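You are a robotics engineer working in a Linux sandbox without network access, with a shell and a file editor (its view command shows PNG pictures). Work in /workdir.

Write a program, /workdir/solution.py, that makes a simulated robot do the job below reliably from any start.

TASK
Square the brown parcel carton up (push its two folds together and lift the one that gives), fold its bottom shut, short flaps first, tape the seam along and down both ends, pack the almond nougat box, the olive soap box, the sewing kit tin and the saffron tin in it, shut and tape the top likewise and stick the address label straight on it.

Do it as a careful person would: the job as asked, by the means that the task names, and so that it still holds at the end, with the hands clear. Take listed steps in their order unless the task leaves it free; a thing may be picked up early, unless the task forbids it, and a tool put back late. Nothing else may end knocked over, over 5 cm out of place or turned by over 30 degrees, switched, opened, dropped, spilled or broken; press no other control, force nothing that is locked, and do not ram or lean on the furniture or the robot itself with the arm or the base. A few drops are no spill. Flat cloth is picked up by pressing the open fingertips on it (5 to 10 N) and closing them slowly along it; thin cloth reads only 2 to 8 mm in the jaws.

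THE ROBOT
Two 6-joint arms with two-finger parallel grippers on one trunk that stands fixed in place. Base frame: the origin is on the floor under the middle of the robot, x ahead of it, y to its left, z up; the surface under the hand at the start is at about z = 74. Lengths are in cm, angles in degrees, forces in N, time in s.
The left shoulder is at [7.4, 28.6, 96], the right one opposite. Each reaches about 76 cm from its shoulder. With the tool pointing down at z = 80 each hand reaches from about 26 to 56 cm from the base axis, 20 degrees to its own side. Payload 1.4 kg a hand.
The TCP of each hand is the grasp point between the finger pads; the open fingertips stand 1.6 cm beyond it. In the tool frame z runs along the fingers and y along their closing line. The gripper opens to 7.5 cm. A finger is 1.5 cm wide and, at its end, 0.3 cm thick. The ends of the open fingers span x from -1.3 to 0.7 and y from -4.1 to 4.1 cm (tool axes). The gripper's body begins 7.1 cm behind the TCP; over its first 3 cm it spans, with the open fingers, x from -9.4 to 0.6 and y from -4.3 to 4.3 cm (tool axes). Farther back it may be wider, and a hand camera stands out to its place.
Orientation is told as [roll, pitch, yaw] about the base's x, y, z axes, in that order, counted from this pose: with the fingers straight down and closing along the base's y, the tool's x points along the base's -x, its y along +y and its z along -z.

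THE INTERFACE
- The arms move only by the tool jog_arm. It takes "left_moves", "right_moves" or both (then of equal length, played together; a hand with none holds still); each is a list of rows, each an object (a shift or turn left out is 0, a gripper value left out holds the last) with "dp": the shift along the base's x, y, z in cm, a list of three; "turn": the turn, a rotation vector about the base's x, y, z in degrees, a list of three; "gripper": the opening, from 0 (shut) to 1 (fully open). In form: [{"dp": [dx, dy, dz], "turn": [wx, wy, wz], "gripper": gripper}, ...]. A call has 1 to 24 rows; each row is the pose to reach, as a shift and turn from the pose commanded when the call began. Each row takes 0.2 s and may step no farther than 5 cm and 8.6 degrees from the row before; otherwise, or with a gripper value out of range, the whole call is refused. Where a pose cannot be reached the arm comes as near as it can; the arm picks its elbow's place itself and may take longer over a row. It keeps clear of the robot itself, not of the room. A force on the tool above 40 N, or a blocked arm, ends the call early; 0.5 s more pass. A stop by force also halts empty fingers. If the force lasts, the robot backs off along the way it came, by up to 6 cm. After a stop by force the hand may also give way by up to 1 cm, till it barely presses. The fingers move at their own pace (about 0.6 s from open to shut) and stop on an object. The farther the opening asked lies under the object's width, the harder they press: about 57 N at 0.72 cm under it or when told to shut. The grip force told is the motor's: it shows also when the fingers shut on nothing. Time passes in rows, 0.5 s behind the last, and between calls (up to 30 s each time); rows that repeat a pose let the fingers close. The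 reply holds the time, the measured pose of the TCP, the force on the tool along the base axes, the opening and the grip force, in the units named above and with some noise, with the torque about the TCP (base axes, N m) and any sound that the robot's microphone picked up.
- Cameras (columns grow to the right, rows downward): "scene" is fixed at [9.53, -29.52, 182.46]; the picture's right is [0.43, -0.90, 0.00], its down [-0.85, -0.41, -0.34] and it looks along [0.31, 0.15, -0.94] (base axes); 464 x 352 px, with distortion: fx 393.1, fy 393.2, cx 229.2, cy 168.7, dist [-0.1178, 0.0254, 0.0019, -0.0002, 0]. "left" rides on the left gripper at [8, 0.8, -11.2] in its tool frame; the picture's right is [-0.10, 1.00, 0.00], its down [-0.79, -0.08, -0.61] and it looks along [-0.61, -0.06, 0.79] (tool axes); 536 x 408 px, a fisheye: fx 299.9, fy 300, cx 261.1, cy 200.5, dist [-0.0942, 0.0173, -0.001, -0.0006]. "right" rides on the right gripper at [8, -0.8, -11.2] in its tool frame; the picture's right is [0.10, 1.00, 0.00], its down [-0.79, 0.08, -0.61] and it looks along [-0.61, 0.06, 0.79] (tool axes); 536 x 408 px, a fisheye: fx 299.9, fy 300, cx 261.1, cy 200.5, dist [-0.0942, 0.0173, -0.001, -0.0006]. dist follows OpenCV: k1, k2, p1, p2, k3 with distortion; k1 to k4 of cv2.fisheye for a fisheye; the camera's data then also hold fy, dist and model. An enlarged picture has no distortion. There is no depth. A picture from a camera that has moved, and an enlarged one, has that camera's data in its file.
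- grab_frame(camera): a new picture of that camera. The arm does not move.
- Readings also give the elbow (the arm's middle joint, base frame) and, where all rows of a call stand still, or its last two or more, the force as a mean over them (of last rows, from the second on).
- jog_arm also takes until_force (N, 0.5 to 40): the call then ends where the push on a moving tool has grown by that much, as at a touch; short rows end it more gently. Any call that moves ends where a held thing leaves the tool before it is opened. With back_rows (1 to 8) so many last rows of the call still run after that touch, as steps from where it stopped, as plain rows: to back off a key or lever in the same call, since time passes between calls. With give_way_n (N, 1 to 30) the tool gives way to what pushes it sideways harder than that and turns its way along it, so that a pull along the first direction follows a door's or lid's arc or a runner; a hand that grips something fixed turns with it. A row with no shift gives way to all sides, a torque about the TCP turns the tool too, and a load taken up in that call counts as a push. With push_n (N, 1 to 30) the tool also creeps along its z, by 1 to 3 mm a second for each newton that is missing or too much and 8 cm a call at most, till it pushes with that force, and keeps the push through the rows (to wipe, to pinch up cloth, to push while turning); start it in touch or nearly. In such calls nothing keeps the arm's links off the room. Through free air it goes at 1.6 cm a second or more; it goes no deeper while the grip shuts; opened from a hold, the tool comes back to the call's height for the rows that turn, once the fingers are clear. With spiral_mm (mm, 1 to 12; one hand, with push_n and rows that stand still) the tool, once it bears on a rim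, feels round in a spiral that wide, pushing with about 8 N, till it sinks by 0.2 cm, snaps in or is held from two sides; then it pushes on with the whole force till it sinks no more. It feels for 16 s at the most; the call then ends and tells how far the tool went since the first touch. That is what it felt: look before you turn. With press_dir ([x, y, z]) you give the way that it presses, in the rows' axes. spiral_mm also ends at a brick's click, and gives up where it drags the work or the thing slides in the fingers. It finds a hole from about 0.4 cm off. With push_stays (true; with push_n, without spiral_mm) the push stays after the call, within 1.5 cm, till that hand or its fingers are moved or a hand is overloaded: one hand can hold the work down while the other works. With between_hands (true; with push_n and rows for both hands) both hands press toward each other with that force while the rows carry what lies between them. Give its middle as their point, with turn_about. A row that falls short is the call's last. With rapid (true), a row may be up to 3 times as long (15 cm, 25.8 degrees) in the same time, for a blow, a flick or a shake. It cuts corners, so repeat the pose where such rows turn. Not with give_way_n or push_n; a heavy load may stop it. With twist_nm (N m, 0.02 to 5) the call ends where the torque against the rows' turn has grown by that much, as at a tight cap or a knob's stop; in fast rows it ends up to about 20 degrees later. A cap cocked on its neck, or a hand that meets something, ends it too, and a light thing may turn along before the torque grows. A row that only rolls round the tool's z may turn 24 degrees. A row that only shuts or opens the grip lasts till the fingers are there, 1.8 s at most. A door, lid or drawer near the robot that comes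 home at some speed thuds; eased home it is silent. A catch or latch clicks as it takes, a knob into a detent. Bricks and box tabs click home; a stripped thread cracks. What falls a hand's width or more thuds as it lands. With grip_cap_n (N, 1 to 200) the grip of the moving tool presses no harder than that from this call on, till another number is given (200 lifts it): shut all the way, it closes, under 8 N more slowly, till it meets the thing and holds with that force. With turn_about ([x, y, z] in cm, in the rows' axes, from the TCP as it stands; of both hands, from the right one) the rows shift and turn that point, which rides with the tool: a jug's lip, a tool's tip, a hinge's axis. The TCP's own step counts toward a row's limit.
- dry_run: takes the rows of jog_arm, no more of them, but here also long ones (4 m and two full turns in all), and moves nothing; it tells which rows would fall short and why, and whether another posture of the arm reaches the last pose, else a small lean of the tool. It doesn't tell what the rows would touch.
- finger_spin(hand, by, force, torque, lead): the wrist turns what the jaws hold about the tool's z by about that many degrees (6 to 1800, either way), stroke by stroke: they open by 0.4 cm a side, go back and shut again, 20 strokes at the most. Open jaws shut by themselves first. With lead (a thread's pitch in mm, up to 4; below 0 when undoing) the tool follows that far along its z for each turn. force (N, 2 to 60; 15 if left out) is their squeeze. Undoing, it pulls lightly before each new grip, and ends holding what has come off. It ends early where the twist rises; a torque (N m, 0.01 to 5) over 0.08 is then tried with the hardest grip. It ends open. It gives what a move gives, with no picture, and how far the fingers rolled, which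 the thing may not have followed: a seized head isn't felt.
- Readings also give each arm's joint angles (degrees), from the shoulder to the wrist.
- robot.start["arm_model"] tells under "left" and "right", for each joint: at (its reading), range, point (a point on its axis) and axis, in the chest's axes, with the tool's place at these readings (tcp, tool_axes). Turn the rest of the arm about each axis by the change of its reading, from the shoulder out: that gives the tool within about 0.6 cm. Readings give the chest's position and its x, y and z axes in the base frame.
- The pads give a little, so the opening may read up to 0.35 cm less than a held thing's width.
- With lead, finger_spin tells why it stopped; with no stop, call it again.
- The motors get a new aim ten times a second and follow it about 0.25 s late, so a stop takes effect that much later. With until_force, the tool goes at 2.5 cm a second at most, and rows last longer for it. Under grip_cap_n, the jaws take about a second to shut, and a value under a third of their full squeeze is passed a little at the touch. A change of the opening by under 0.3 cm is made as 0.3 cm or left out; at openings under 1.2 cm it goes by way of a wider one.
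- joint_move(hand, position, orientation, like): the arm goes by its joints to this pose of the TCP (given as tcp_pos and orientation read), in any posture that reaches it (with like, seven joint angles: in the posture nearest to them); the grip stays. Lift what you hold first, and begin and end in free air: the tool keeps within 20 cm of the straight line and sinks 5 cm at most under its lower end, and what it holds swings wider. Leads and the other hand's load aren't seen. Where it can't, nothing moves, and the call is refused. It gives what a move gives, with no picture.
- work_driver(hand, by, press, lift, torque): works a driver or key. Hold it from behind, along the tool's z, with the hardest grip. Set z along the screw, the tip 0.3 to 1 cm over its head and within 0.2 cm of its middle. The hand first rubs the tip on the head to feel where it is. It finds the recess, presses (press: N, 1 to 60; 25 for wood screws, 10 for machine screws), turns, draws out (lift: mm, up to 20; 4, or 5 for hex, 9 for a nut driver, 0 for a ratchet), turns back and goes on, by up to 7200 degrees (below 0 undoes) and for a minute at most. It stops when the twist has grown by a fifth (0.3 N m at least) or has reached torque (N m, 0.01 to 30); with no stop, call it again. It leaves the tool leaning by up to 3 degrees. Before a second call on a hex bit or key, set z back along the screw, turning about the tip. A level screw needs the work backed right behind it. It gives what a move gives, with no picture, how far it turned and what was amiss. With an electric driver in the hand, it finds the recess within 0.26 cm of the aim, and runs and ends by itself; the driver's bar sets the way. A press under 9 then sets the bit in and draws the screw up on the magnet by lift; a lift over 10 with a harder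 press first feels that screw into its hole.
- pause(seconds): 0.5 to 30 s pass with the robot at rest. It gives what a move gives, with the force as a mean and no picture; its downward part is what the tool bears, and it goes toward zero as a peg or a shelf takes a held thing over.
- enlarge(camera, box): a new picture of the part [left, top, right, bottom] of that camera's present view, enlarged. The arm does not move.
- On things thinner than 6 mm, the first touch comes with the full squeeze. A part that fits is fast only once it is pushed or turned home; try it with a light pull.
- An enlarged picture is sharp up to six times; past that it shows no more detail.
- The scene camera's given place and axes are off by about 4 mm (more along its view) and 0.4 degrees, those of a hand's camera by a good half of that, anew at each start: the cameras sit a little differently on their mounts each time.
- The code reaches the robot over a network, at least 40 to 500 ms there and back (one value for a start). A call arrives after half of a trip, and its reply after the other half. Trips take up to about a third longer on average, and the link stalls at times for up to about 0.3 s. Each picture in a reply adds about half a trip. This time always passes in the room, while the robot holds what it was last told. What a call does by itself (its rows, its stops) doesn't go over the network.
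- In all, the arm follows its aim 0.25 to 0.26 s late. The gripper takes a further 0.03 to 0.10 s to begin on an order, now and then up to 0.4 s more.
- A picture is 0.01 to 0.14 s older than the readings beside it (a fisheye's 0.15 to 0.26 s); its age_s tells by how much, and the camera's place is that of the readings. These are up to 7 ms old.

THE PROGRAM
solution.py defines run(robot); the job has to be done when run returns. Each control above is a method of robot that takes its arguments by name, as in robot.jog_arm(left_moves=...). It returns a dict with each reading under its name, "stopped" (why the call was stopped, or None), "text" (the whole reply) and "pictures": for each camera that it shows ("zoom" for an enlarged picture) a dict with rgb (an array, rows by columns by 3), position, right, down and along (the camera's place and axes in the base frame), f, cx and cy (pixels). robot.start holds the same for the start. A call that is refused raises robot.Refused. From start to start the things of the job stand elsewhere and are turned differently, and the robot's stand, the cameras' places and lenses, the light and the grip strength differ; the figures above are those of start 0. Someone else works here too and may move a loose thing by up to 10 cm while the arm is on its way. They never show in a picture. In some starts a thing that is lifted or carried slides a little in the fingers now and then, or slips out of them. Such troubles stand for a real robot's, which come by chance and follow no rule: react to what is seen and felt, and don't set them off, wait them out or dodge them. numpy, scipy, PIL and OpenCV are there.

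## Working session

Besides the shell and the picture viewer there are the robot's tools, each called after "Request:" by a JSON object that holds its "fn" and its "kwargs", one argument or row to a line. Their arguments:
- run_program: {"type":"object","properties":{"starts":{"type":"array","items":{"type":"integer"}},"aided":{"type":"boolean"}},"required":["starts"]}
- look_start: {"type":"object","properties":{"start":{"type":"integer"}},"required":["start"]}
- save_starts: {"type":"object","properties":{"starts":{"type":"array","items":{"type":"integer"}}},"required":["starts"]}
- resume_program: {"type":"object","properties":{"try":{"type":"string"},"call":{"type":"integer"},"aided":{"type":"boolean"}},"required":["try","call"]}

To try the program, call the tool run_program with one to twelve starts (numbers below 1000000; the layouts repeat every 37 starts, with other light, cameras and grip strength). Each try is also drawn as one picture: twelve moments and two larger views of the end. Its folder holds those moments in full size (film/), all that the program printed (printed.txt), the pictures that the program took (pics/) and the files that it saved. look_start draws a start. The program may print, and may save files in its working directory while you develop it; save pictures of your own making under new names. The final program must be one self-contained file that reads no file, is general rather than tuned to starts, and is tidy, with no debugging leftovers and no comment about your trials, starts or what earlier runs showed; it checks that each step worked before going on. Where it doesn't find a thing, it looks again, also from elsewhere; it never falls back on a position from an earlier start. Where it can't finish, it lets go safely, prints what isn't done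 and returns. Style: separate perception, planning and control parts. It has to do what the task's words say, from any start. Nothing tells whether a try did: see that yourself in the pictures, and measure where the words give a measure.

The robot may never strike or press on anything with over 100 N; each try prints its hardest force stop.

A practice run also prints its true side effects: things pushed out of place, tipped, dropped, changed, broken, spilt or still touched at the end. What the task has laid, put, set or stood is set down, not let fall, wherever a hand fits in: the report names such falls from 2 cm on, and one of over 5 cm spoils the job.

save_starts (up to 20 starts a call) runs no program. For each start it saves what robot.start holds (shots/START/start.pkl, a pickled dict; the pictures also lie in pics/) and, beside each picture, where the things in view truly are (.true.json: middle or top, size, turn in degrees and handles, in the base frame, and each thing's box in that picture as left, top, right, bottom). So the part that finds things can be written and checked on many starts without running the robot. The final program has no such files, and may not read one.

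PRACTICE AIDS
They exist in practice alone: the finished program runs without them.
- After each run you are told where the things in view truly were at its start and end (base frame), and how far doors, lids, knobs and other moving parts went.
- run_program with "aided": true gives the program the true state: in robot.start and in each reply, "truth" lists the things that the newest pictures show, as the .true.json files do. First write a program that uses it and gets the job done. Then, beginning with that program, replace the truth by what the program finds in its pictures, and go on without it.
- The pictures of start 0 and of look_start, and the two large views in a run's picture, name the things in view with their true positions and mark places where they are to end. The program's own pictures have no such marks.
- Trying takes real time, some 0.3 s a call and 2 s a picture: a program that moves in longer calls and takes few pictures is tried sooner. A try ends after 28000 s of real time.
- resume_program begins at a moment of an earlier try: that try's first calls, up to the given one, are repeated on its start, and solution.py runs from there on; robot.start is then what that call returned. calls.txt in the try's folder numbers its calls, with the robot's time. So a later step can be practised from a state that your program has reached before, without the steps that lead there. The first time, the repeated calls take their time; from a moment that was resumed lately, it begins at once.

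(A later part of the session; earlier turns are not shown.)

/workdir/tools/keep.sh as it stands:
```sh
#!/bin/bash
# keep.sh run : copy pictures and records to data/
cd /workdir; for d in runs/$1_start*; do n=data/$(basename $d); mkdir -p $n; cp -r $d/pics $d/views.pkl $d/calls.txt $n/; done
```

Request:
{"fn": "run_program", "kwargs": {
  "starts": [52,41,59,47,35,54],
  "aided": true
}}

```text
start 52: the program ran to its end; ended at 1198 s after 403 calls; force stops 0; side effects: parcel gun is still touched; picture: runs/138_start52/film.png
truly, at the start (base frame, cm): almond nougat box middle [32.0, -46.9, 75.3], turned -152.0 degrees; brown parcel carton inside top [32.8, -1.0, 82.8], turned -67.0 degrees; olive soap box middle [36.1, -34.0, 75.7], turned -89.0 degrees; sewing kit tin middle [54.1, -35.6, 75.2], turned 39.0 degrees; saffron tin middle [47.0, -48.4, 75.2], turned 169.0 degrees; address label middle [55.8, 36.7, 81.5], turned -76.0 degrees; brown parcel carton left bottom flap middle [27.3, 0.5, 74.9], turned to 0.0 degrees (shut 90.0, open 0.0); brown parcel carton back bottom flap middle [34.8, -18.6, 75.2], turned to 0.0 degrees (shut 90.0, open 0.0); brown parcel carton left wall middle [35.6, 4.0, 74.9], turned to 2.0 degrees (shut 90.0, open 0.0); brown parcel carton front bottom flap middle [28.3, -2.9, 74.2], turned to 0.0 degrees (shut 90.0, open 0.0); brown parcel carton back wall middle [43.5, -14.9, 75.2], turned to 178.0 degrees (shut 90.0, open 0.0); brown parcel carton left top flap middle [43.9, 7.5, 74.9], turned to 0.0 degrees (shut 90.0, open 0.0); brown parcel carton front top flap middle [45.6, 4.4, 74.2], turned to 0.0 degrees (shut 90.0, open 0.0); brown parcel carton back top flap middle [52.2, -11.3,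 75.2], turned to 0.0 degrees (shut 90.0, open 0.0); red tape gun middle [43.4, 21.7, 76.9], turned 1.0 degrees; softener insert middle [37.5, -58.6, 75.9], turned -87.0 degrees
truly, at the end (base frame, cm): brown parcel carton middle [44.9, -9.3, 79.2], turned -143.0 degrees; address label middle [55.8, 36.7, 81.5], turned -76.0 degrees; red tape gun middle [22.4, -17.5, 99.9], turned 39.0 degrees; brown parcel carton right top flap middle [33.0, -7.2, 83.1], turned to 101.5 degrees (shut 90.0, open 0.0); brown parcel carton right wall middle [29.7, -9.9, 79.2], turned to 88.0 degrees (shut 90.0, open 0.0); softener insert middle [37.5, -58.6, 75.9], turned -87.0 degrees; brown parcel carton back top flap middle [36.6, 0.8, 84.3], turned to 90.2 degrees (shut 90.0, open 0.0); brown parcel carton front top flap middle [42.3, -5.8, 84.3], turned to 90.3 degrees (shut 90.0, open 0.0); drawer front panel middle [33.3, -75.0, 77.6], turned -90.0 degrees; brown parcel carton back wall middle [34.0, 4.2, 79.2], turned to 92.0 degrees (shut 90.0, open 0.0); liquid detergent gate middle [50.0, -59.0, 76.8], turned -85.0 degrees; brown parcel carton left top flap middle [45.8, 2.1, 83.9], turned to 90.0 degrees (shut 90.0, open 0.0)
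truly, parts that move: brown parcel carton left bottom flap turns from 90 (shut) to 0 (open) degrees: 0 at the start, 0 to 154.7 on the way, 89.7 at the end; brown parcel carton back bottom flap turns from 90 (shut) to 0 (open) degrees: 0 at the start, -3.4 to 90.5 on the way, 90 at the end; brown parcel carton left wall turns from 90 (shut) to 0 (open) degrees: 2 at the start, 2 to 135 on the way, 88 at the end; brown parcel carton front bottom flap turns from 90 (shut) to 0 (open) degrees: 0 at the start, -1.2 to 90.4 on the way, 90 at the end; brown parcel carton back wall turns from 90 (shut) to 0 (open) degrees: 178 at the start, 45 to 178 on the way, 92 at the end; brown parcel carton left top flap turns from 90 (shut) to 0 (open) degrees: 0 at the start, 0 to 111.9 on the way, 90 at the end; brown parcel carton front top flap turns from 90 (shut) to 0 (open) degrees: 0 at the start, -1.6 to 90.3 on the way, 90.3 at the end; brown parcel carton back top flap turns from 90 (shut) to 0 (open) degrees: 0 at the start, -1.3 to 90.3 on the way, 90.2 at the end
Taping broke off: the tape gun has left the seam
FAILED tape the top Failure('an arm cannot get to where it is needed')

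start 41: the program ran to its end; ended at 200 s after 111 calls; force stops 1, the hardest at 40 N; side effects: none; picture: runs/138_start41/film.png
truly, at the start (base frame, cm): brown parcel carton middle [34.4, -6.9, 74.2], turned -106.0 degrees; almond nougat box middle [46.7, -52.8, 75.3], turned 112.0 degrees; brown parcel carton inside top [30.1, -5.7, 82.8], turned -106.0 degrees; olive soap box middle [35.0, -48.8, 75.7], turned 1.0 degrees; sewing kit tin middle [24.9, -42.7, 75.2], turned 164.0 degrees; saffron tin middle [53.7, -35.8, 75.2], turned -25.0 degrees; address label middle [50.4, 31.7, 81.5], turned -70.0 degrees; brown parcel carton right wall middle [28.8, -26.6, 74.5], turned to 2.0 degrees (shut 90.0, open 0.0); brown parcel carton back top flap middle [38.8, -25.8, 75.2], turned to 0.0 degrees (shut 90.0, open 0.0); brown parcel carton back wall middle [29.8, -23.2, 75.2], turned to 178.0 degrees (shut 90.0, open 0.0); brown parcel carton right bottom flap middle [20.1, -24.2, 74.5], turned to -0.0 degrees (shut 90.0, open 0.0); label feeder middle [52.8, 32.6, 77.7], turned -70.0 degrees; brown parcel carton back bottom flap middle [20.7, -20.7, 75.2], turned to 0.0 degrees (shut 90.0, open 0.0); red tape gun middle [40.0, 14.9, 76.9], turned -2.0 degrees; softener insert middle [32.5, -63.6, 75.9], turned -87.0 degrees; liquid detergent gate middle [45.0, -64.0, 76.8], turned -85.0 degrees
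truly, at the end (base frame, cm): almond nougat box middle [46.7, -52.8, 75.3], turned 112.0 degrees; brown parcel carton inside top [37.5, -13.9, 83.5], turned -91.0 degrees; olive soap box middle [34.6, -50.4, 75.7], turned -5.0 degrees; sewing kit tin middle [23.6, -42.6, 75.2], turned 177.0 degrees; saffron tin middle [53.9, -35.9, 75.2], turned -25.0 degrees; address label middle [50.4, 31.7, 81.5], turned -70.0 degrees; brown parcel carton left wall middle [42.7, -10.5, 75.8], turned to 2.0 degrees (shut 90.0, open 0.0); brown parcel carton left bottom flap middle [33.7, -10.3, 75.2], turned to -1.1 degrees (shut 90.0, open 0.0); brown parcel carton right wall middle [42.3, -34.5, 75.6], turned to 2.0 degrees (shut 90.0, open 0.0); brown parcel carton left top flap middle [51.6, -10.6, 76.6], turned to 0.6 degrees (shut 90.0, open 0.0); brown parcel carton back wall middle [42.3, -31.0, 76.3], turned to 178.0 degrees (shut 90.0, open 0.0); brown parcel carton right top flap middle [51.2, -34.6, 76.5], turned to 1.7 degrees (shut 90.0, open 0.0); red tape gun middle [40.0, 14.9, 76.9], turned -2.0 degrees; brown parcel carton right bottom flap middle [33.3, -34.4, 75.0], turned to 1.2 degrees (shut 90.0, open 0.0); brown parcel carton front bottom flap middle [33.3, -13.9, 74.5], turned to 1.5 degrees (shut 90.0, open 0.0); brown parcel carton front top flap middle [52.0, -14.2, 75.9], turned to -0.6 degrees (shut 90.0, open 0.0)
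truly, parts that move: brown parcel carton right wall turns from 90 (shut) to 0 (open) degrees: 2 at the start, 2 to 2 on the way, 2 at the end; brown parcel carton back top flap turns from 90 (shut) to 0 (open) degrees: 0 at the start, -3.4 to 0 on the way, -1.6 at the end; brown parcel carton back wall turns from 90 (shut) to 0 (open) degrees: 178 at the start, 178 to 178 on the way, 178 at the end; brown parcel carton right bottom flap turns from 90 (shut) to 0 (open) degrees: -0 at the start, -0.5 to 3.7 on the way, 1.2 at the end; brown parcel carton back bottom flap turns from 90 (shut) to 0 (open) degrees: 0 at the start, -3.5 to 0 on the way, -1.1 at the end; brown parcel carton left bottom flap turns from 90 (shut) to 0 (open) degrees: 0 at the start, -2.3 to 0 on the way, -1.1 at the end; brown parcel carton left wall turns from 90 (shut) to 0 (open) degrees: 2 at the start, 2 to 2 on the way, 2 at the end; brown parcel carton front bottom flap turns from 90 (shut) to 0 (open) degrees: 0 at the start, 0 to 2.7 on the way, 1.5 at the end
FAILED square the carton up Failure('the flat carton does not give')

start 59: the program ran to its end; ended at 343 s after 128 calls; force stops 0; side effects: none; picture: runs/138_start59/film.png
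truly, at the start (base frame, cm): almond nougat box middle [21.7, -51.0, 75.3], turned -176.0 degrees; brown parcel carton inside top [33.4, -0.5, 82.8], turned -82.0 degrees; olive soap box middle [34.6, -35.3, 75.7], turned 50.0 degrees; sewing kit tin middle [55.5, -34.3, 75.2], turned -117.0 degrees; saffron tin middle [41.5, -45.6, 75.2], turned -112.0 degrees; address label middle [32.8, 36.0, 81.5], turned -89.0 degrees; brown parcel carton left bottom flap middle [28.4, 2.3, 74.9], turned to 0.0 degrees (shut 90.0, open 0.0); brown parcel carton front bottom flap middle [28.5, -1.2, 74.2], turned to 0.0 degrees (shut 90.0, open 0.0); brown parcel carton back bottom flap middle [30.7, -18.0, 75.2], turned to 0.0 degrees (shut 90.0, open 0.0); brown parcel carton left wall middle [37.3, 3.5, 74.9], turned to 2.0 degrees (shut 90.0, open 0.0); brown parcel carton back wall middle [40.0, -16.8, 75.2], turned to 178.0 degrees (shut 90.0, open 0.0); brown parcel carton left top flap middle [46.2, 4.7, 74.9], turned to 0.0 degrees (shut 90.0, open 0.0); brown parcel carton front top flap middle [47.1, 1.3, 74.2], turned to 0.0 degrees (shut 90.0, open 0.0); red tape gun middle [36.3, 21.6, 76.9], turned 1.0 degrees; brown parcel carton back top flap middle [49.3, -15.6, 75.2], turned to 0.0 degrees (shut 90.0, open 0.0); softener insert middle [32.5, -58.6, 75.9], turned -87.0 degrees
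truly, at the end (base frame, cm): brown parcel carton middle [41.6, -0.3, 87.6], turned -108.0 degrees; almond nougat box middle [21.7, -51.0, 75.3], turned -176.0 degrees; brown parcel carton inside top [49.8, -3.0, 92.1], turned -108.0 degrees; olive soap box middle [34.6, -35.3, 75.7], turned 50.0 degrees; sewing kit tin middle [55.5, -34.3, 75.2], turned -117.0 degrees; saffron tin middle [41.5, -45.6, 75.2], turned -112.0 degrees; address label middle [32.8, 36.0, 81.5], turned -89.0 degrees; brown parcel carton front bottom flap middle [41.6, -0.3, 97.0], turned to 0.6 degrees (shut 90.0, open 0.0); brown parcel carton right bottom flap middle [44.7, -17.0, 96.6], turned to -0.1 degrees (shut 90.0, open 0.0); brown parcel carton right wall middle [44.7, -17.0, 87.6], turned to 71.7 degrees (shut 90.0, open 0.0); brown parcel carton back bottom flap middle [55.5, -10.5, 97.0], turned to 0.8 degrees (shut 90.0, open 0.0); brown parcel carton left bottom flap middle [52.5, 6.1, 96.6], turned to 0.0 degrees (shut 90.0, open 0.0); label feeder middle [35.4, 36.1, 77.7], turned -89.0 degrees; brown parcel carton back wall middle [55.6, -10.6, 87.6], turned to 108.3 degrees (shut 90.0, open 0.0); brown parcel carton front top flap middle [41.6, -0.3, 78.3], turned to 0.9 degrees (shut 90.0, open 0.0); brown parcel carton right top flap middle [44.7, -17.0, 78.7], turned to -0.0 degrees (shut 90.0, open 0.0)
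truly, parts that move: brown parcel carton left bottom flap turns from 90 (shut) to 0 (open) degrees: 0 at the start, 0 to 0 on the way, 0 at the end; brown parcel carton front bottom flap turns from 90 (shut) to 0 (open) degrees: 0 at the start, 0 to 0.6 on the way, 0.6 at the end; brown parcel carton back bottom flap turns from 90 (shut) to 0 (open) degrees: 0 at the start, -4.3 to 0.8 on the way, 0.8 at the end; brown parcel carton left wall turns from 90 (shut) to 0 (open) degrees: 2 at the start, 2 to 135 on the way, 71.7 at the end; brown parcel carton back wall turns from 90 (shut) to 0 (open) degrees: 178 at the start, 45 to 178 on the way, 108.3 at the end; brown parcel carton left top flap turns from 90 (shut) to 0 (open) degrees: 0 at the start, -0.1 to 0 on the way, -0.1 at the end; brown parcel carton front top flap turns from 90 (shut) to 0 (open) degrees: 0 at the start, 0 to 1.3 on the way, 0.9 at the end; brown parcel carton back top flap turns from 90 (shut) to 0 (open) degrees: 0 at the start, 0 to 0 on the way, 0 at the end
FAILED fold the bottom shut Failure('the right flap slips from the fingers')

start 47: the program ran to its end; ended at 1662 s after 552 calls; force stops 0; side effects: none; picture: runs/138_start47/film.png
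truly, at the start (base frame, cm): almond nougat box middle [34.5, -34.9, 75.3], turned -104.0 degrees; brown parcel carton inside top [45.1, 9.9, 82.8], turned -90.0 degrees; olive soap box middle [30.1, -21.5, 75.7], turned -97.0 degrees; sewing kit tin middle [45.3, -25.1, 75.2], turned -86.0 degrees; saffron tin middle [55.6, -36.8, 75.2], turned -65.0 degrees; address label middle [42.2, 49.2, 81.5], turned -95.0 degrees; label feeder middle [44.8, 49.0, 77.7], turned -95.0 degrees; red tape gun middle [41.8, 32.2, 76.9], turned 0.0 degrees; softener insert middle [37.5, -48.6, 75.9], turned -87.0 degrees; drawer front panel middle [33.3, -65.0, 77.6], turned -90.0 degrees; liquid detergent gate middle [50.0, -49.0, 76.8], turned -85.0 degrees; brown parcel carton left bottom flap middle [40.5, 13.4, 74.9], turned to 0.0 degrees (shut 90.0, open 0.0); soap drawer body middle [49.6, -65.0, 76.4], turned -90.0 degrees; brown parcel carton front bottom flap middle [40.2, 9.9, 74.2], turned to 0.0 degrees (shut 90.0, open 0.0); brown parcel carton left wall middle [49.5, 13.4, 74.9], turned to 2.0 degrees (shut 90.0, open 0.0); bleach insert middle [36.5, -80.9, 75.9], turned -94.0 degrees
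truly, at the end (base frame, cm): brown parcel carton middle [47.0, -1.5, 79.2], turned -138.0 degrees; address label middle [42.2, 49.2, 81.5], turned -95.0 degrees; brown parcel carton back top flap middle [37.8, 7.9, 84.3], turned to 90.2 degrees (shut 90.0, open 0.0); brown parcel carton back wall middle [35.0, 11.1, 79.2], turned to 91.7 degrees (shut 90.0, open 0.0); red tape gun middle [41.7, 31.5, 76.9], turned -2.0 degrees; brown parcel carton left top flap middle [46.9, 10.0, 83.9], turned to 90.0 degrees (shut 90.0, open 0.0); brown parcel carton right top flap middle [34.9, -0.5, 82.9], turned to 103.3 degrees (shut 90.0, open 0.0); brown parcel carton front top flap middle [44.1, 1.7, 84.3], turned to 90.3 degrees (shut 90.0, open 0.0); brown parcel carton left wall middle [50.0, 13.0, 79.2], turned to 88.3 degrees (shut 90.0, open 0.0); label feeder middle [44.8, 49.0, 77.7], turned -95.0 degrees; brown parcel carton right wall middle [31.9, -3.4, 79.2], turned to 88.3 degrees (shut 90.0, open 0.0)
truly, parts that move: brown parcel carton left bottom flap turns from 90 (shut) to 0 (open) degrees: 0 at the start, -1.5 to 154.8 on the way, 89.7 at the end; brown parcel carton front bottom flap turns from 90 (shut) to 0 (open) degrees: 0 at the start, -1.5 to 90.4 on the way, 90 at the end; brown parcel carton left wall turns from 90 (shut) to 0 (open) degrees: 2 at the start, 2 to 135 on the way, 88.3 at the end; brown parcel carton back bottom flap turns from 90 (shut) to 0 (open) degrees: 0 at the start, -5 to 90.5 on the way, 90 at the end; brown parcel carton left top flap turns from 90 (shut) to 0 (open) degrees: 0 at the start, -0.1 to 112.2 on the way, 90 at the end; brown parcel carton front top flap turns from 90 (shut) to 0 (open) degrees: 0 at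 the start, -1.5 to 90.3 on the way, 90.3 at the end; brown parcel carton right bottom flap turns from 90 (shut) to 0 (open) degrees: -0 at the start, -0.5 to 165.4 on the way, 89.7 at the end; brown parcel carton back wall turns from 90 (shut) to 0 (open) degrees: 178 at the start, 45 to 178 on the way, 91.7 at the end
FAILED tape the top Failure('the tape does not cover the seam')

start 35: the program ran to its end; ended at 1388 s after 456 calls; force stops 0; side effects: none; picture: runs/138_start35/film.png
truly, at the start (base frame, cm): almond nougat box middle [50.2, -32.8, 75.3], turned 110.0 degrees; brown parcel carton inside top [46.3, 13.0, 82.8], turned -109.0 degrees; olive soap box middle [43.1, -21.3, 75.7], turned -95.0 degrees; sewing kit tin middle [64.2, -18.8, 75.2], turned 83.0 degrees; saffron tin middle [62.1, -27.8, 75.2], turned -161.0 degrees; address label middle [52.8, 54.4, 81.5], turned -85.0 degrees; drawer front panel middle [43.3, -60.0, 77.6], turned -90.0 degrees; softener insert middle [47.5, -43.6, 75.9], turned -87.0 degrees; brown parcel carton front bottom flap middle [41.6, 14.5, 74.2], turned to 0.0 degrees (shut 90.0, open 0.0); brown parcel carton left bottom flap middle [43.1, 17.7, 74.9], turned to 0.0 degrees (shut 90.0, open 0.0); brown parcel carton back bottom flap middle [36.1, -1.5, 75.2], turned to 0.0 degrees (shut 90.0, open 0.0); brown parcel carton right bottom flap middle [35.3, -5.0, 74.5], turned to -0.0 degrees (shut 90.0, open 0.0); brown parcel carton left wall middle [51.6, 14.8, 74.9], turned to 2.0 degrees (shut 90.0, open 0.0); brown parcel carton back wall middle [45.0, -4.6, 75.2], turned to 178.0 degrees (shut 90.0, open 0.0); liquid detergent gate middle [60.0, -44.0, 76.8], turned -85.0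 degrees; bleach insert middle [46.5, -75.9, 75.9], turned -94.0 degrees
truly, at the end (base frame, cm): brown parcel carton middle [53.2, 3.0, 79.2], turned -92.0 degrees; address label middle [39.9, 3.0, 84.5], turned 178.0 degrees; brown parcel carton left top flap middle [44.9, 10.9, 83.9], turned to 89.9 degrees (shut 90.0, open 0.0); brown parcel carton left wall middle [44.9, 15.2, 79.2], turned to 87.9 degrees (shut 90.0, open 0.0); brown parcel carton back top flap middle [40.1, 2.9, 84.3], turned to 90.2 degrees (shut 90.0, open 0.0); drawer front panel middle [43.3, -60.0, 77.6], turned -90.0 degrees; brown parcel carton back wall middle [35.8, 3.1, 79.2], turned to 92.1 degrees (shut 90.0, open 0.0); brown parcel carton front top flap middle [48.8, 3.2, 84.3], turned to 90.2 degrees (shut 90.0, open 0.0); softener insert middle [47.5, -43.6, 75.9], turned -87.0 degrees
truly, parts that move: brown parcel carton front bottom flap turns from 90 (shut) to 0 (open) degrees: 0 at the start, 0 to 90.3 on the way, 90 at the end; brown parcel carton left bottom flap turns from 90 (shut) to 0 (open) degrees: 0 at the start, -0.8 to 150.2 on the way, 89.7 at the end; brown parcel carton back bottom flap turns from 90 (shut) to 0 (open) degrees: 0 at the start, -4.2 to 90.5 on the way, 90 at the end; brown parcel carton right bottom flap turns from 90 (shut) to 0 (open) degrees: -0 at the start, -0.5 to 162.8 on the way, 89.7 at the end; brown parcel carton left wall turns from 90 (shut) to 0 (open) degrees: 2 at the start, 2 to 135 on the way, 87.9 at the end; brown parcel carton back wall turns from 90 (shut) to 0 (open) degrees: 178 at the start, 45 to 178 on the way, 92.1 at the end; brown parcel carton right wall turns from 90 (shut) to 0 (open) degrees: 2 at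 the start, 2 to 94.2 on the way, 87.9 at the end; brown parcel carton back top flap turns from 90 (shut) to 0 (open) degrees: 0 at the start, -0.1 to 90.3 on the way, 90.2 at the end

start 54: the program ran to its end; ended at 1349 s after 450 calls; force stops 0; side effects: none; picture: runs/138_start54/film.png
truly, at the start (base frame, cm): almond nougat box middle [45.5, -45.2, 75.3], turned -98.0 degrees; brown parcel carton inside top [43.3, -5.7, 82.8], turned -79.0 degrees; olive soap box middle [61.1, -38.1, 75.7], turned -139.0 degrees; sewing kit tin middle [69.4, -49.5, 75.2], turned 84.0 degrees; saffron tin middle [69.7, -25.8, 75.2], turned -154.0 degrees; address label middle [61.8, 37.8, 81.5], turned -107.0 degrees; brown parcel carton left bottom flap middle [38.2, -3.1, 74.9], turned to 0.0 degrees (shut 90.0, open 0.0); brown parcel carton front bottom flap middle [38.5, -6.6, 74.2], turned to 0.0 degrees (shut 90.0, open 0.0); brown parcel carton left wall middle [47.0, -1.4, 74.9], turned to 2.0 degrees (shut 90.0, open 0.0); softener insert middle [52.5, -58.6, 75.9], turned -87.0 degrees; drawer front panel middle [48.3, -75.0, 77.6], turned -90.0 degrees; brown parcel carton left top flap middle [55.9, 0.3, 74.9], turned to 0.0 degrees (shut 90.0, open 0.0); brown parcel carton back bottom flap middle [41.7, -23.3, 75.2], turned to 0.0 degrees (shut 90.0, open 0.0); brown parcel carton front top flap middle [56.9, -3.1, 74.2], turned to 0.0 degrees (shut 90.0, open 0.0); brown parcel carton right bottom flap middle [42.7, -26.6, 74.5], turned to -0.0 degrees (shut 90.0, open 0.0); brown parcel carton back wall middle [50.9, -21.5, 75.2], turned to 178.0 degrees (shut 90.0, open 0.0)
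truly, at the end (base frame, cm): brown parcel carton middle [53.7, -4.1, 79.2], turned -91.0 degrees; address label middle [39.7, -4.4, 84.5], turned 179.0 degrees; brown parcel carton left top flap middle [45.3, 3.6, 83.9], turned to 89.9 degrees (shut 90.0, open 0.0); brown parcel carton left wall middle [45.2, 7.9, 79.2], turned to 87.9 degrees (shut 90.0, open 0.0); brown parcel carton back top flap middle [40.6, -4.5, 84.3], turned to 90.2 degrees (shut 90.0, open 0.0)
truly, parts that move: brown parcel carton left bottom flap turns from 90 (shut) to 0 (open) degrees: 0 at the start, 0 to 158.3 on the way, 89.7 at the end; brown parcel carton front bottom flap turns from 90 (shut) to 0 (open) degrees: 0 at the start, -0.7 to 90.4 on the way, 90 at the end; brown parcel carton left wall turns from 90 (shut) to 0 (open) degrees: 2 at the start, 2 to 135 on the way, 87.9 at the end; brown parcel carton left top flap turns from 90 (shut) to 0 (open) degrees: 0 at the start, -0.1 to 118.6 on the way, 89.9 at the end; brown parcel carton back bottom flap turns from 90 (shut) to 0 (open) degrees: 0 at the start, -3.1 to 90.4 on the way, 90 at the end; brown parcel carton front top flap turns from 90 (shut) to 0 (open) degrees: 0 at the start, -2.4 to 90.3 on the way, 90.2 at the end; brown parcel carton right bottom flap turns from 90 (shut) to 0 (open) degrees: -0 at the start, -0.4 to 158.3 on the way, 89.7 at the end; brown parcel carton back wall turns from 90 (shut) to 0 (open) degrees: 178 at the start, 45 to 178 on the way, 92.1 at the end
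```

```bash
cd /workdir && tools/keep.sh 138; cat tools/lg.py | head -30; for s in 52 41 59 47; do echo "--- $s"; tail -28 runs/138_start$s/log.txt | cut -c1-220; done
```

```text
import sys,glob,re
# lg.py run step_first step_last [regex to keep] [regex to drop]
run=sorted(glob.glob(f'/workdir/runs/{sys.argv[1]}'+('' if 'start' in sys.argv[1] else '*')))
for r in run:
    print('####',r.split('/')[-1]); step=-1
    for l in open(r+'/log.txt'):
        m=re.match(r'== (\d+)',l)
        if m: step=int(m.group(1)); continue
        if not int(sys.argv[2])<=step<=int(sys.argv[3]): continue
        if len(sys.argv)>4 and not re.search(sys.argv[4],l): continue
        if len(sys.argv)>5 and re.search(sys.argv[5],l): continue
        l=l.strip().replace("'",'').replace('left: ','L').replace('right: ','R').replace('near: ','N').replace('far: ','F').replace('/carton box','').replace('corner','c').replace(' tilt 90','').replace(' 90. ]',']').replace(', ',',')
        l=re.sub(r' +',' ',l).replace('[ ','[').replace(' ]',']'); l=re.sub(r' dz -?0\.[0-3]','',l); l=re.sub(r'(\d\.\d)\d',r'\1',l); l=re.sub(r'(\d)\.(?=[ \]])',r'\1',l).replace(' 90]',']')
        print(step,l[:150])
--- 52
  [321] carton fold_top [38.7, -2.2, -54.6, 90.0] moved [-0.1, 0.0, -0.1] err [-0.5, -0.1, -1.0] corner 90/88.0 tilt 90 dz -0.2 {'left': 109, 'near': 1, 'far': 1, 'right': 102} {'left': 90, 'far': 90, 'near': 90}
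  [333] carton fold_top [39.4, -2.7, -56.2, 90.0] moved [0.6, -0.5, -1.7] err [-0.4, -0.1, -1.1] corner 90/88.0 tilt 90 dz -0.2 {'left': 108, 'far': 25, 'near': 1, 'right': 102} {'left': 90, 'near': 90, 'far': 90}
  SHORT 338 fold_top/twist_in right row 13 (row 13: the arm would meet the robot's body; short by 0.6 cm and 6.0 degrees)
  [346] carton fold_top [39.6, -2.7, -52.0, 90.0] moved [0.2, -0.0, 4.2] err [-0.4, 0.1, -0.7] corner 90/90 tilt 90 dz -0.5 {'near': 14, 'left': 88} {}
  [354] carton fold_long_flaps [39.6, -3.2, -50.5, 90.0] moved [0.0, -0.5, 1.5] err [-0.6, 0.0, -1.0] corner 90/90 tilt 90 dz -0.5 {'near': 52, 'left': 89} {}
  [354] flaps_stay (('near', 'far'), 53) True
  [360] carton settle [39.0, -2.5, -52.2, 90.0] moved [0.0, -0.5, -0.1] err [-0.4, 0.0, -0.4] corner 90/88.0 tilt 90 dz -0.5 {'near': 52, 'left': 89, 'right': 102} {}
== 10 tape the top [360] t1092
  [362] close_look gun [44.1, 21.1] 0 err [-0.0, 0.2, 0.0] 0
  [364] close_look gun [44.5, 21.5] 2 err [0.4, 0.6, 0.0] 2
  [370] gun_grip [-10.0, -1.3, 0.2] -7.7 true [-9.5, -1.3, -0.5] -1.7 roller err [-2.9, -0.3, -1.6]
  [376] sight_roller read err [-3.2, -0.2, -0.5] seen err [0.3, 0.2, -0.3] true n 3.1
  [378] gun_grip [-9.3, -1.3, 0.2] 0.6 true [-9.6, -1.7, -0.9] -1.8 roller err [-0.2, -0.0, 0.6]
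  [379] sight_roller read err [-0.1, -0.1, 0.6] seen err [0.1, -0.3, -0.1] true n 0.2
  HEARD 382 lay/roll snap, rip
  [388] sight_roller read err [0.3, -0.8, -0.0] seen err [-0.1, -1.2, 0.3] true n 0.2
  [390] sight_roller read err [-0.2, -1.0, -0.4] seen err [-0.1, -1.2, -0.0] true n -0.2
  [392] sight_roller read err [-0.3, -0.9, -0.8] seen err [0.1, -0.7, -0.2] true n -0.4
  SHORT 394 last_wall/roll left  row 7 (row 7: the arm would meet the other arm; short by 0.6 cm and 0.0 degrees)
  SHORT 395 line_up/roll left  row 1 (row 1: the arm would meet the other arm; short by 1.3 cm and 2.0 degrees)
  SHORT 396 line_up/roll left  row 1 (row 1: the arm would meet the other arm; short by 1.5 cm and 2.0 degrees)
  SHORT 397 line_up/roll left  row 1 (row 1: the arm would meet the other arm; short by 1.2 cm and 1.0 degrees)
  SHORT 398 lay/roll left  row 1 (row 1: the arm would meet the other arm; short by 0.9 cm and 1.0 degrees)
  SHORT 400 tape_seam/back_off left  row 2 (row 2: the arm would meet the other arm; short by 1.5 cm and 0.0 degrees)
  SHORT 401 park/travel right row 17 (row 17: the arm would meet the other arm; short by 0.9 cm and 2.0 degrees)
  SHORT 402 park/travel right row 1 (row 1: the arm would meet the other arm; short by 1.8 cm and 4.0 degrees)
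  SHORT 403 park/travel right row 1 (row 1: the arm would meet the other arm; short by 1.9 cm and 4.0 degrees)
FAILED 403 Failure('an arm cannot get to where it is needed') travel:1723 < park:1710 < back_off:2546 < tape_seam:2529 < run:2827
--- 41
== 0 look the table over [1] t0
  [1] bounds edge 16.0 leaflet [65.1, -34.1]
  [3] find flat [32.2, -16.6] -16 err [0.1, -1.4, 0.0] 0
  [4] flat flat [32.1, -16.6] -16 err [0.0, -1.5, 0.0] 0
  [54] flat flat [32.2, -16.6] -15 err [0.1, -1.4, 0.0] 1
  [55] calibrate [[0.7, 0.1, -0.2, 3.8, 1.9, -1.4], [-0.1, 0.0, -0.3, -1.2, -0.8, -1.3]] flat err [-0.1, -0.2, 0.0] 0 scene [-0.6, 0.4, 1.1] [(1302, 0.11)] cpu 13
  [57] find gun [40.1, 14.8] -2 err [0.1, -0.1, 0.0] 0
  [57] bounds edge 16.0 leaflet [70.5, -29.6]
  [58] find label [50.4, 31.6] 20 err [0.0, -0.1, 0.0] 0
  [59] find nougat [46.5, -53.1] -69 err [-0.2, -0.3, 0.0] -1
  [59] find soap [34.7, -49.2] 1 err [-0.3, -0.4, 0.0] 0
  [59] find kit [24.7, -43.1] -17 err [-0.2, -0.4, 0.0] -1
  [59] find tin [53.5, -36.2] -27 err [-0.2, -0.4, 0.0] -2
  [59] goods clutter 2
== 1 square the carton up [59] t110
  [61] flat_stays True
  STOP 69 square_up/pop stopped in row 3 (left hand): the arm was blocked (hand on something outside); the commanded pose is now the m
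  [71] flat flat [42.5, -21.3] -0 err [0.5, 0.9, 0.0] 1
  [74] flat_stays True
  STOP 87 square_up stopped in row 1 (right hand): the arm was blocked (hand on something outside); the commanded pose is now the 
  [88] flat flat [42.2, -20.9] -0 err [0.4, 0.8, 0.0] 1
  [91] flat_stays True
  STOP 94 square_up/pop stopped in row 6 (right hand): the force on the tool passed its limit at 40 N (the readings are from after the
  [97] flat flat [41.0, -24.5] -1 err [0.4, 0.9, 0.0] 2
  [100] flat_stays True
  STOP 109 square_up/pop stopped in row 3 (left hand): the arm was blocked (hand on something outside); the commanded pose is now the m
  [111] flat flat [42.5, -21.8] -0 err [0.5, 0.5, 0.0] 1
FAILED 111 Failure('the flat carton does not give') square_up:2063 < run:2827
--- 59
== 0 look the table over [1] t0
  [1] bounds edge 16.0 leaflet [69.0, -54.0]
  [4] find flat [38.5, -9.1] 9 err [-0.5, -0.8, 0.0] 1
  [5] flat flat [38.6, -9.1] 9 err [-0.4, -0.8, 0.0] 1
  [57] flat flat [38.6, -9.1] 9 err [-0.4, -0.8, 0.0] 1
  [58] calibrate [[0.4, 0.0, 0.3, 1.9, 2.7, 1.2], [0.3, -0.6, 0.1, 2.9, 2.0, -5.0]] flat err [-0.1, -0.2, 0.0] -0 scene [0.1, 0.3, 0.6] [(1347, 0.11)] cpu 13
  [60] find gun [36.5, 21.3] 2 err [0.2, -0.3, 0.0] 1
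  [60] bounds edge 16.0 leaflet [71.1, -31.2]
  [61] find label [32.8, 35.6] 2 err [-0.0, -0.4, 0.0] 0
  [62] find nougat [21.7, -51.4] 4 err [0.0, -0.4, 0.0] 0
  [62] find soap [34.7, -35.6] 47 err [0.1, -0.3, 0.0] -3
  [62] find kit [55.6, -34.6] 63 err [0.1, -0.2, 0.0] 0
  [62] find tin [41.5, -46.0] 66 err [-0.0, -0.4, 0.0] -2
  [62] goods clutter 4
== 1 square the carton up [62] t120
  [65] flat_stays True
  [81] carton square_up [42.8, -5.4, -0.8, 0.0] moved [0.8, 1.8, -0.8] err [0.0, -0.3, 1.0] corner 92/93.6 tilt 0 dz -0.0 {'left': 0, 'far': 0} 
== 2 fold the bottom shut [81] t205
  [101] carton fold_bottom [41.2, 1.4, -48.6, 90.0] moved [1.2, 1.4, 0.5] err [0.5, 0.6, 1.4] corner 88/89.0 tilt 90 dz -0.1 {'right': 0, 'far': 1, 'near': 0, 'left': 0} 
  [108] carton start_short_flaps [41.3, -1.8, -36.2, 90.0] moved [0.0, -3.3, 12.4] err [-0.3, -0.2, 3.3] corner 86/86.2 tilt 90 dz -0.0 {'right': 0, 'near': 0, 'far': 1, 'left': 0} 
  [118] carton start_short_flaps [46.3, -5.5, -45.7, 90.0] moved [5.0, -3.6, -9.5] err [2.8, -2.3, -13.2] corner 95/78.7 tilt 90 dz -0.0 {'right': 0, 'near': 0, 'far': 1, 'left': 0} 
  [128] carton start_short_flaps [48.7, -5.5, -18.9, 90.0] moved [2.4, 0.0, 26.8] err [-0.3, -0.1, 8.5] corner 70/71.7 tilt 90 dz -0.0 {'near': 1, 'right': 0, 'far': 1, 'left': 0} 
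FAILED 128 Failure('the right flap slips from the fingers') twist_in:2268 < start_short_flaps:2273 < fold_bottom:2284 < run:2827
--- 47
  [437] gun_grip [-9.9, -1.3, 0.2] -1.2 true [-9.1, -1.4, -0.2] 5.9 roller err [-3.0, 0.3, -1.7]
  [443] sight_roller read err [-3.2, 0.2, -1.0] seen err [0.1, 1.1, -0.7] true n 3.3
  [445] gun_grip [-9.3, -1.3, 0.2] 6.8 true [-9.5, -1.2, -0.5] 5.6 roller err [0.1, 0.4, -0.2]
  [446] sight_roller read err [-0.2, 0.3, -0.2] seen err [0.1, 0.2, -0.2] true n 0.4
  [457] sight_roller read err [0.3, -0.2, -0.0] seen err [0.1, 0.1, 0.0] true n 0.2
  [459] sight_roller read err [0.2, -0.4, -0.1] seen err [0.3, 0.5, 0.1] true n -0.6
  [461] sight_roller read err [0.1, -0.5, -0.4] seen err [-1.5, 0.2, 0.2] true n -0.7
  HEARD 467 last_wall/roll snap
  [477] gun_grip [-9.8, -1.3, 0.2] 32.5 true [-9.7, -1.5, -0.5] 34.6 roller err [-1.5, 0.2, 0.6]
  [484] carton tape_seam [41.1, 4.9, -48.5, 90.0] moved [0.0, 0.1, 0.0] err [0.1, 0.2, -1.3] corner 90/88.2 tilt 90 dz -0.4 {'near': 90, 'left': 90, 'right': 103, 'far': 90} {'near': 90}
  [487] taped () False
  [490] find gun [42.3, 31.7] -2 err [0.7, 0.2, 0.0] 0
  [492] close_look gun [41.8, 31.6] -2 err [0.2, 0.1, 0.0] -0
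  [494] close_look gun [42.0, 31.4] -2 err [0.4, -0.1, 0.0] -0
  STOP 497 tape_seam/take_gun stopped in row 24 (left hand): the arm was blocked; the commanded pose is now the measured one
  [499] gun_grip [-9.8, -1.3, 0.2] -1.4 true [-9.2, -1.5, 0.0] 3.6 roller err [-2.0, 0.2, -1.2]
  [505] sight_roller read err [-2.3, 0.3, -0.8] seen err [0.1, 1.1, -0.7] true n 2.6
  [507] gun_grip [-9.4, -1.3, 0.2] 4.4 true [-9.6, -1.2, -0.3] 3.7 roller err [0.1, 0.4, -0.0]
  [508] sight_roller read err [-0.2, 0.3, -0.0] seen err [0.1, 0.2, -0.0] true n 0.7
  [519] sight_roller read err [0.3, -0.1, -0.1] seen err [0.2, 0.1, 0.0] true n 0.3
  [521] sight_roller read err [0.2, -0.5, -0.1] seen err [0.3, 0.2, 0.1] true n -0.7
  [523] sight_roller read err [0.2, -0.7, -0.4] seen err [-1.0, 0.1, 0.2] true n -0.8
  HEARD 529 last_wall/roll snap, rip, snap
  [539] gun_grip [-9.9, -1.3, 0.2] 33.4 true [-9.8, -1.5, -0.5] 34.8 roller err [-1.3, 0.2, 0.4]
  [546] carton tape_seam [41.2, 4.9, -49.1, 90.0] moved [0.1, 0.0, -0.6] err [0.2, 0.2, -1.9] corner 90/88.3 tilt 90 dz -0.4 {'near': 90, 'left': 90, 'right': 103, 'far': 90} {'near': 90}
  [549] taped () False
  [552] find gun [42.3, 31.7] -2 err [0.6, 0.2, 0.0] 0
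FAILED 552 Failure('the tape does not cover the seam') tape_seam:2539 < run:2827
```

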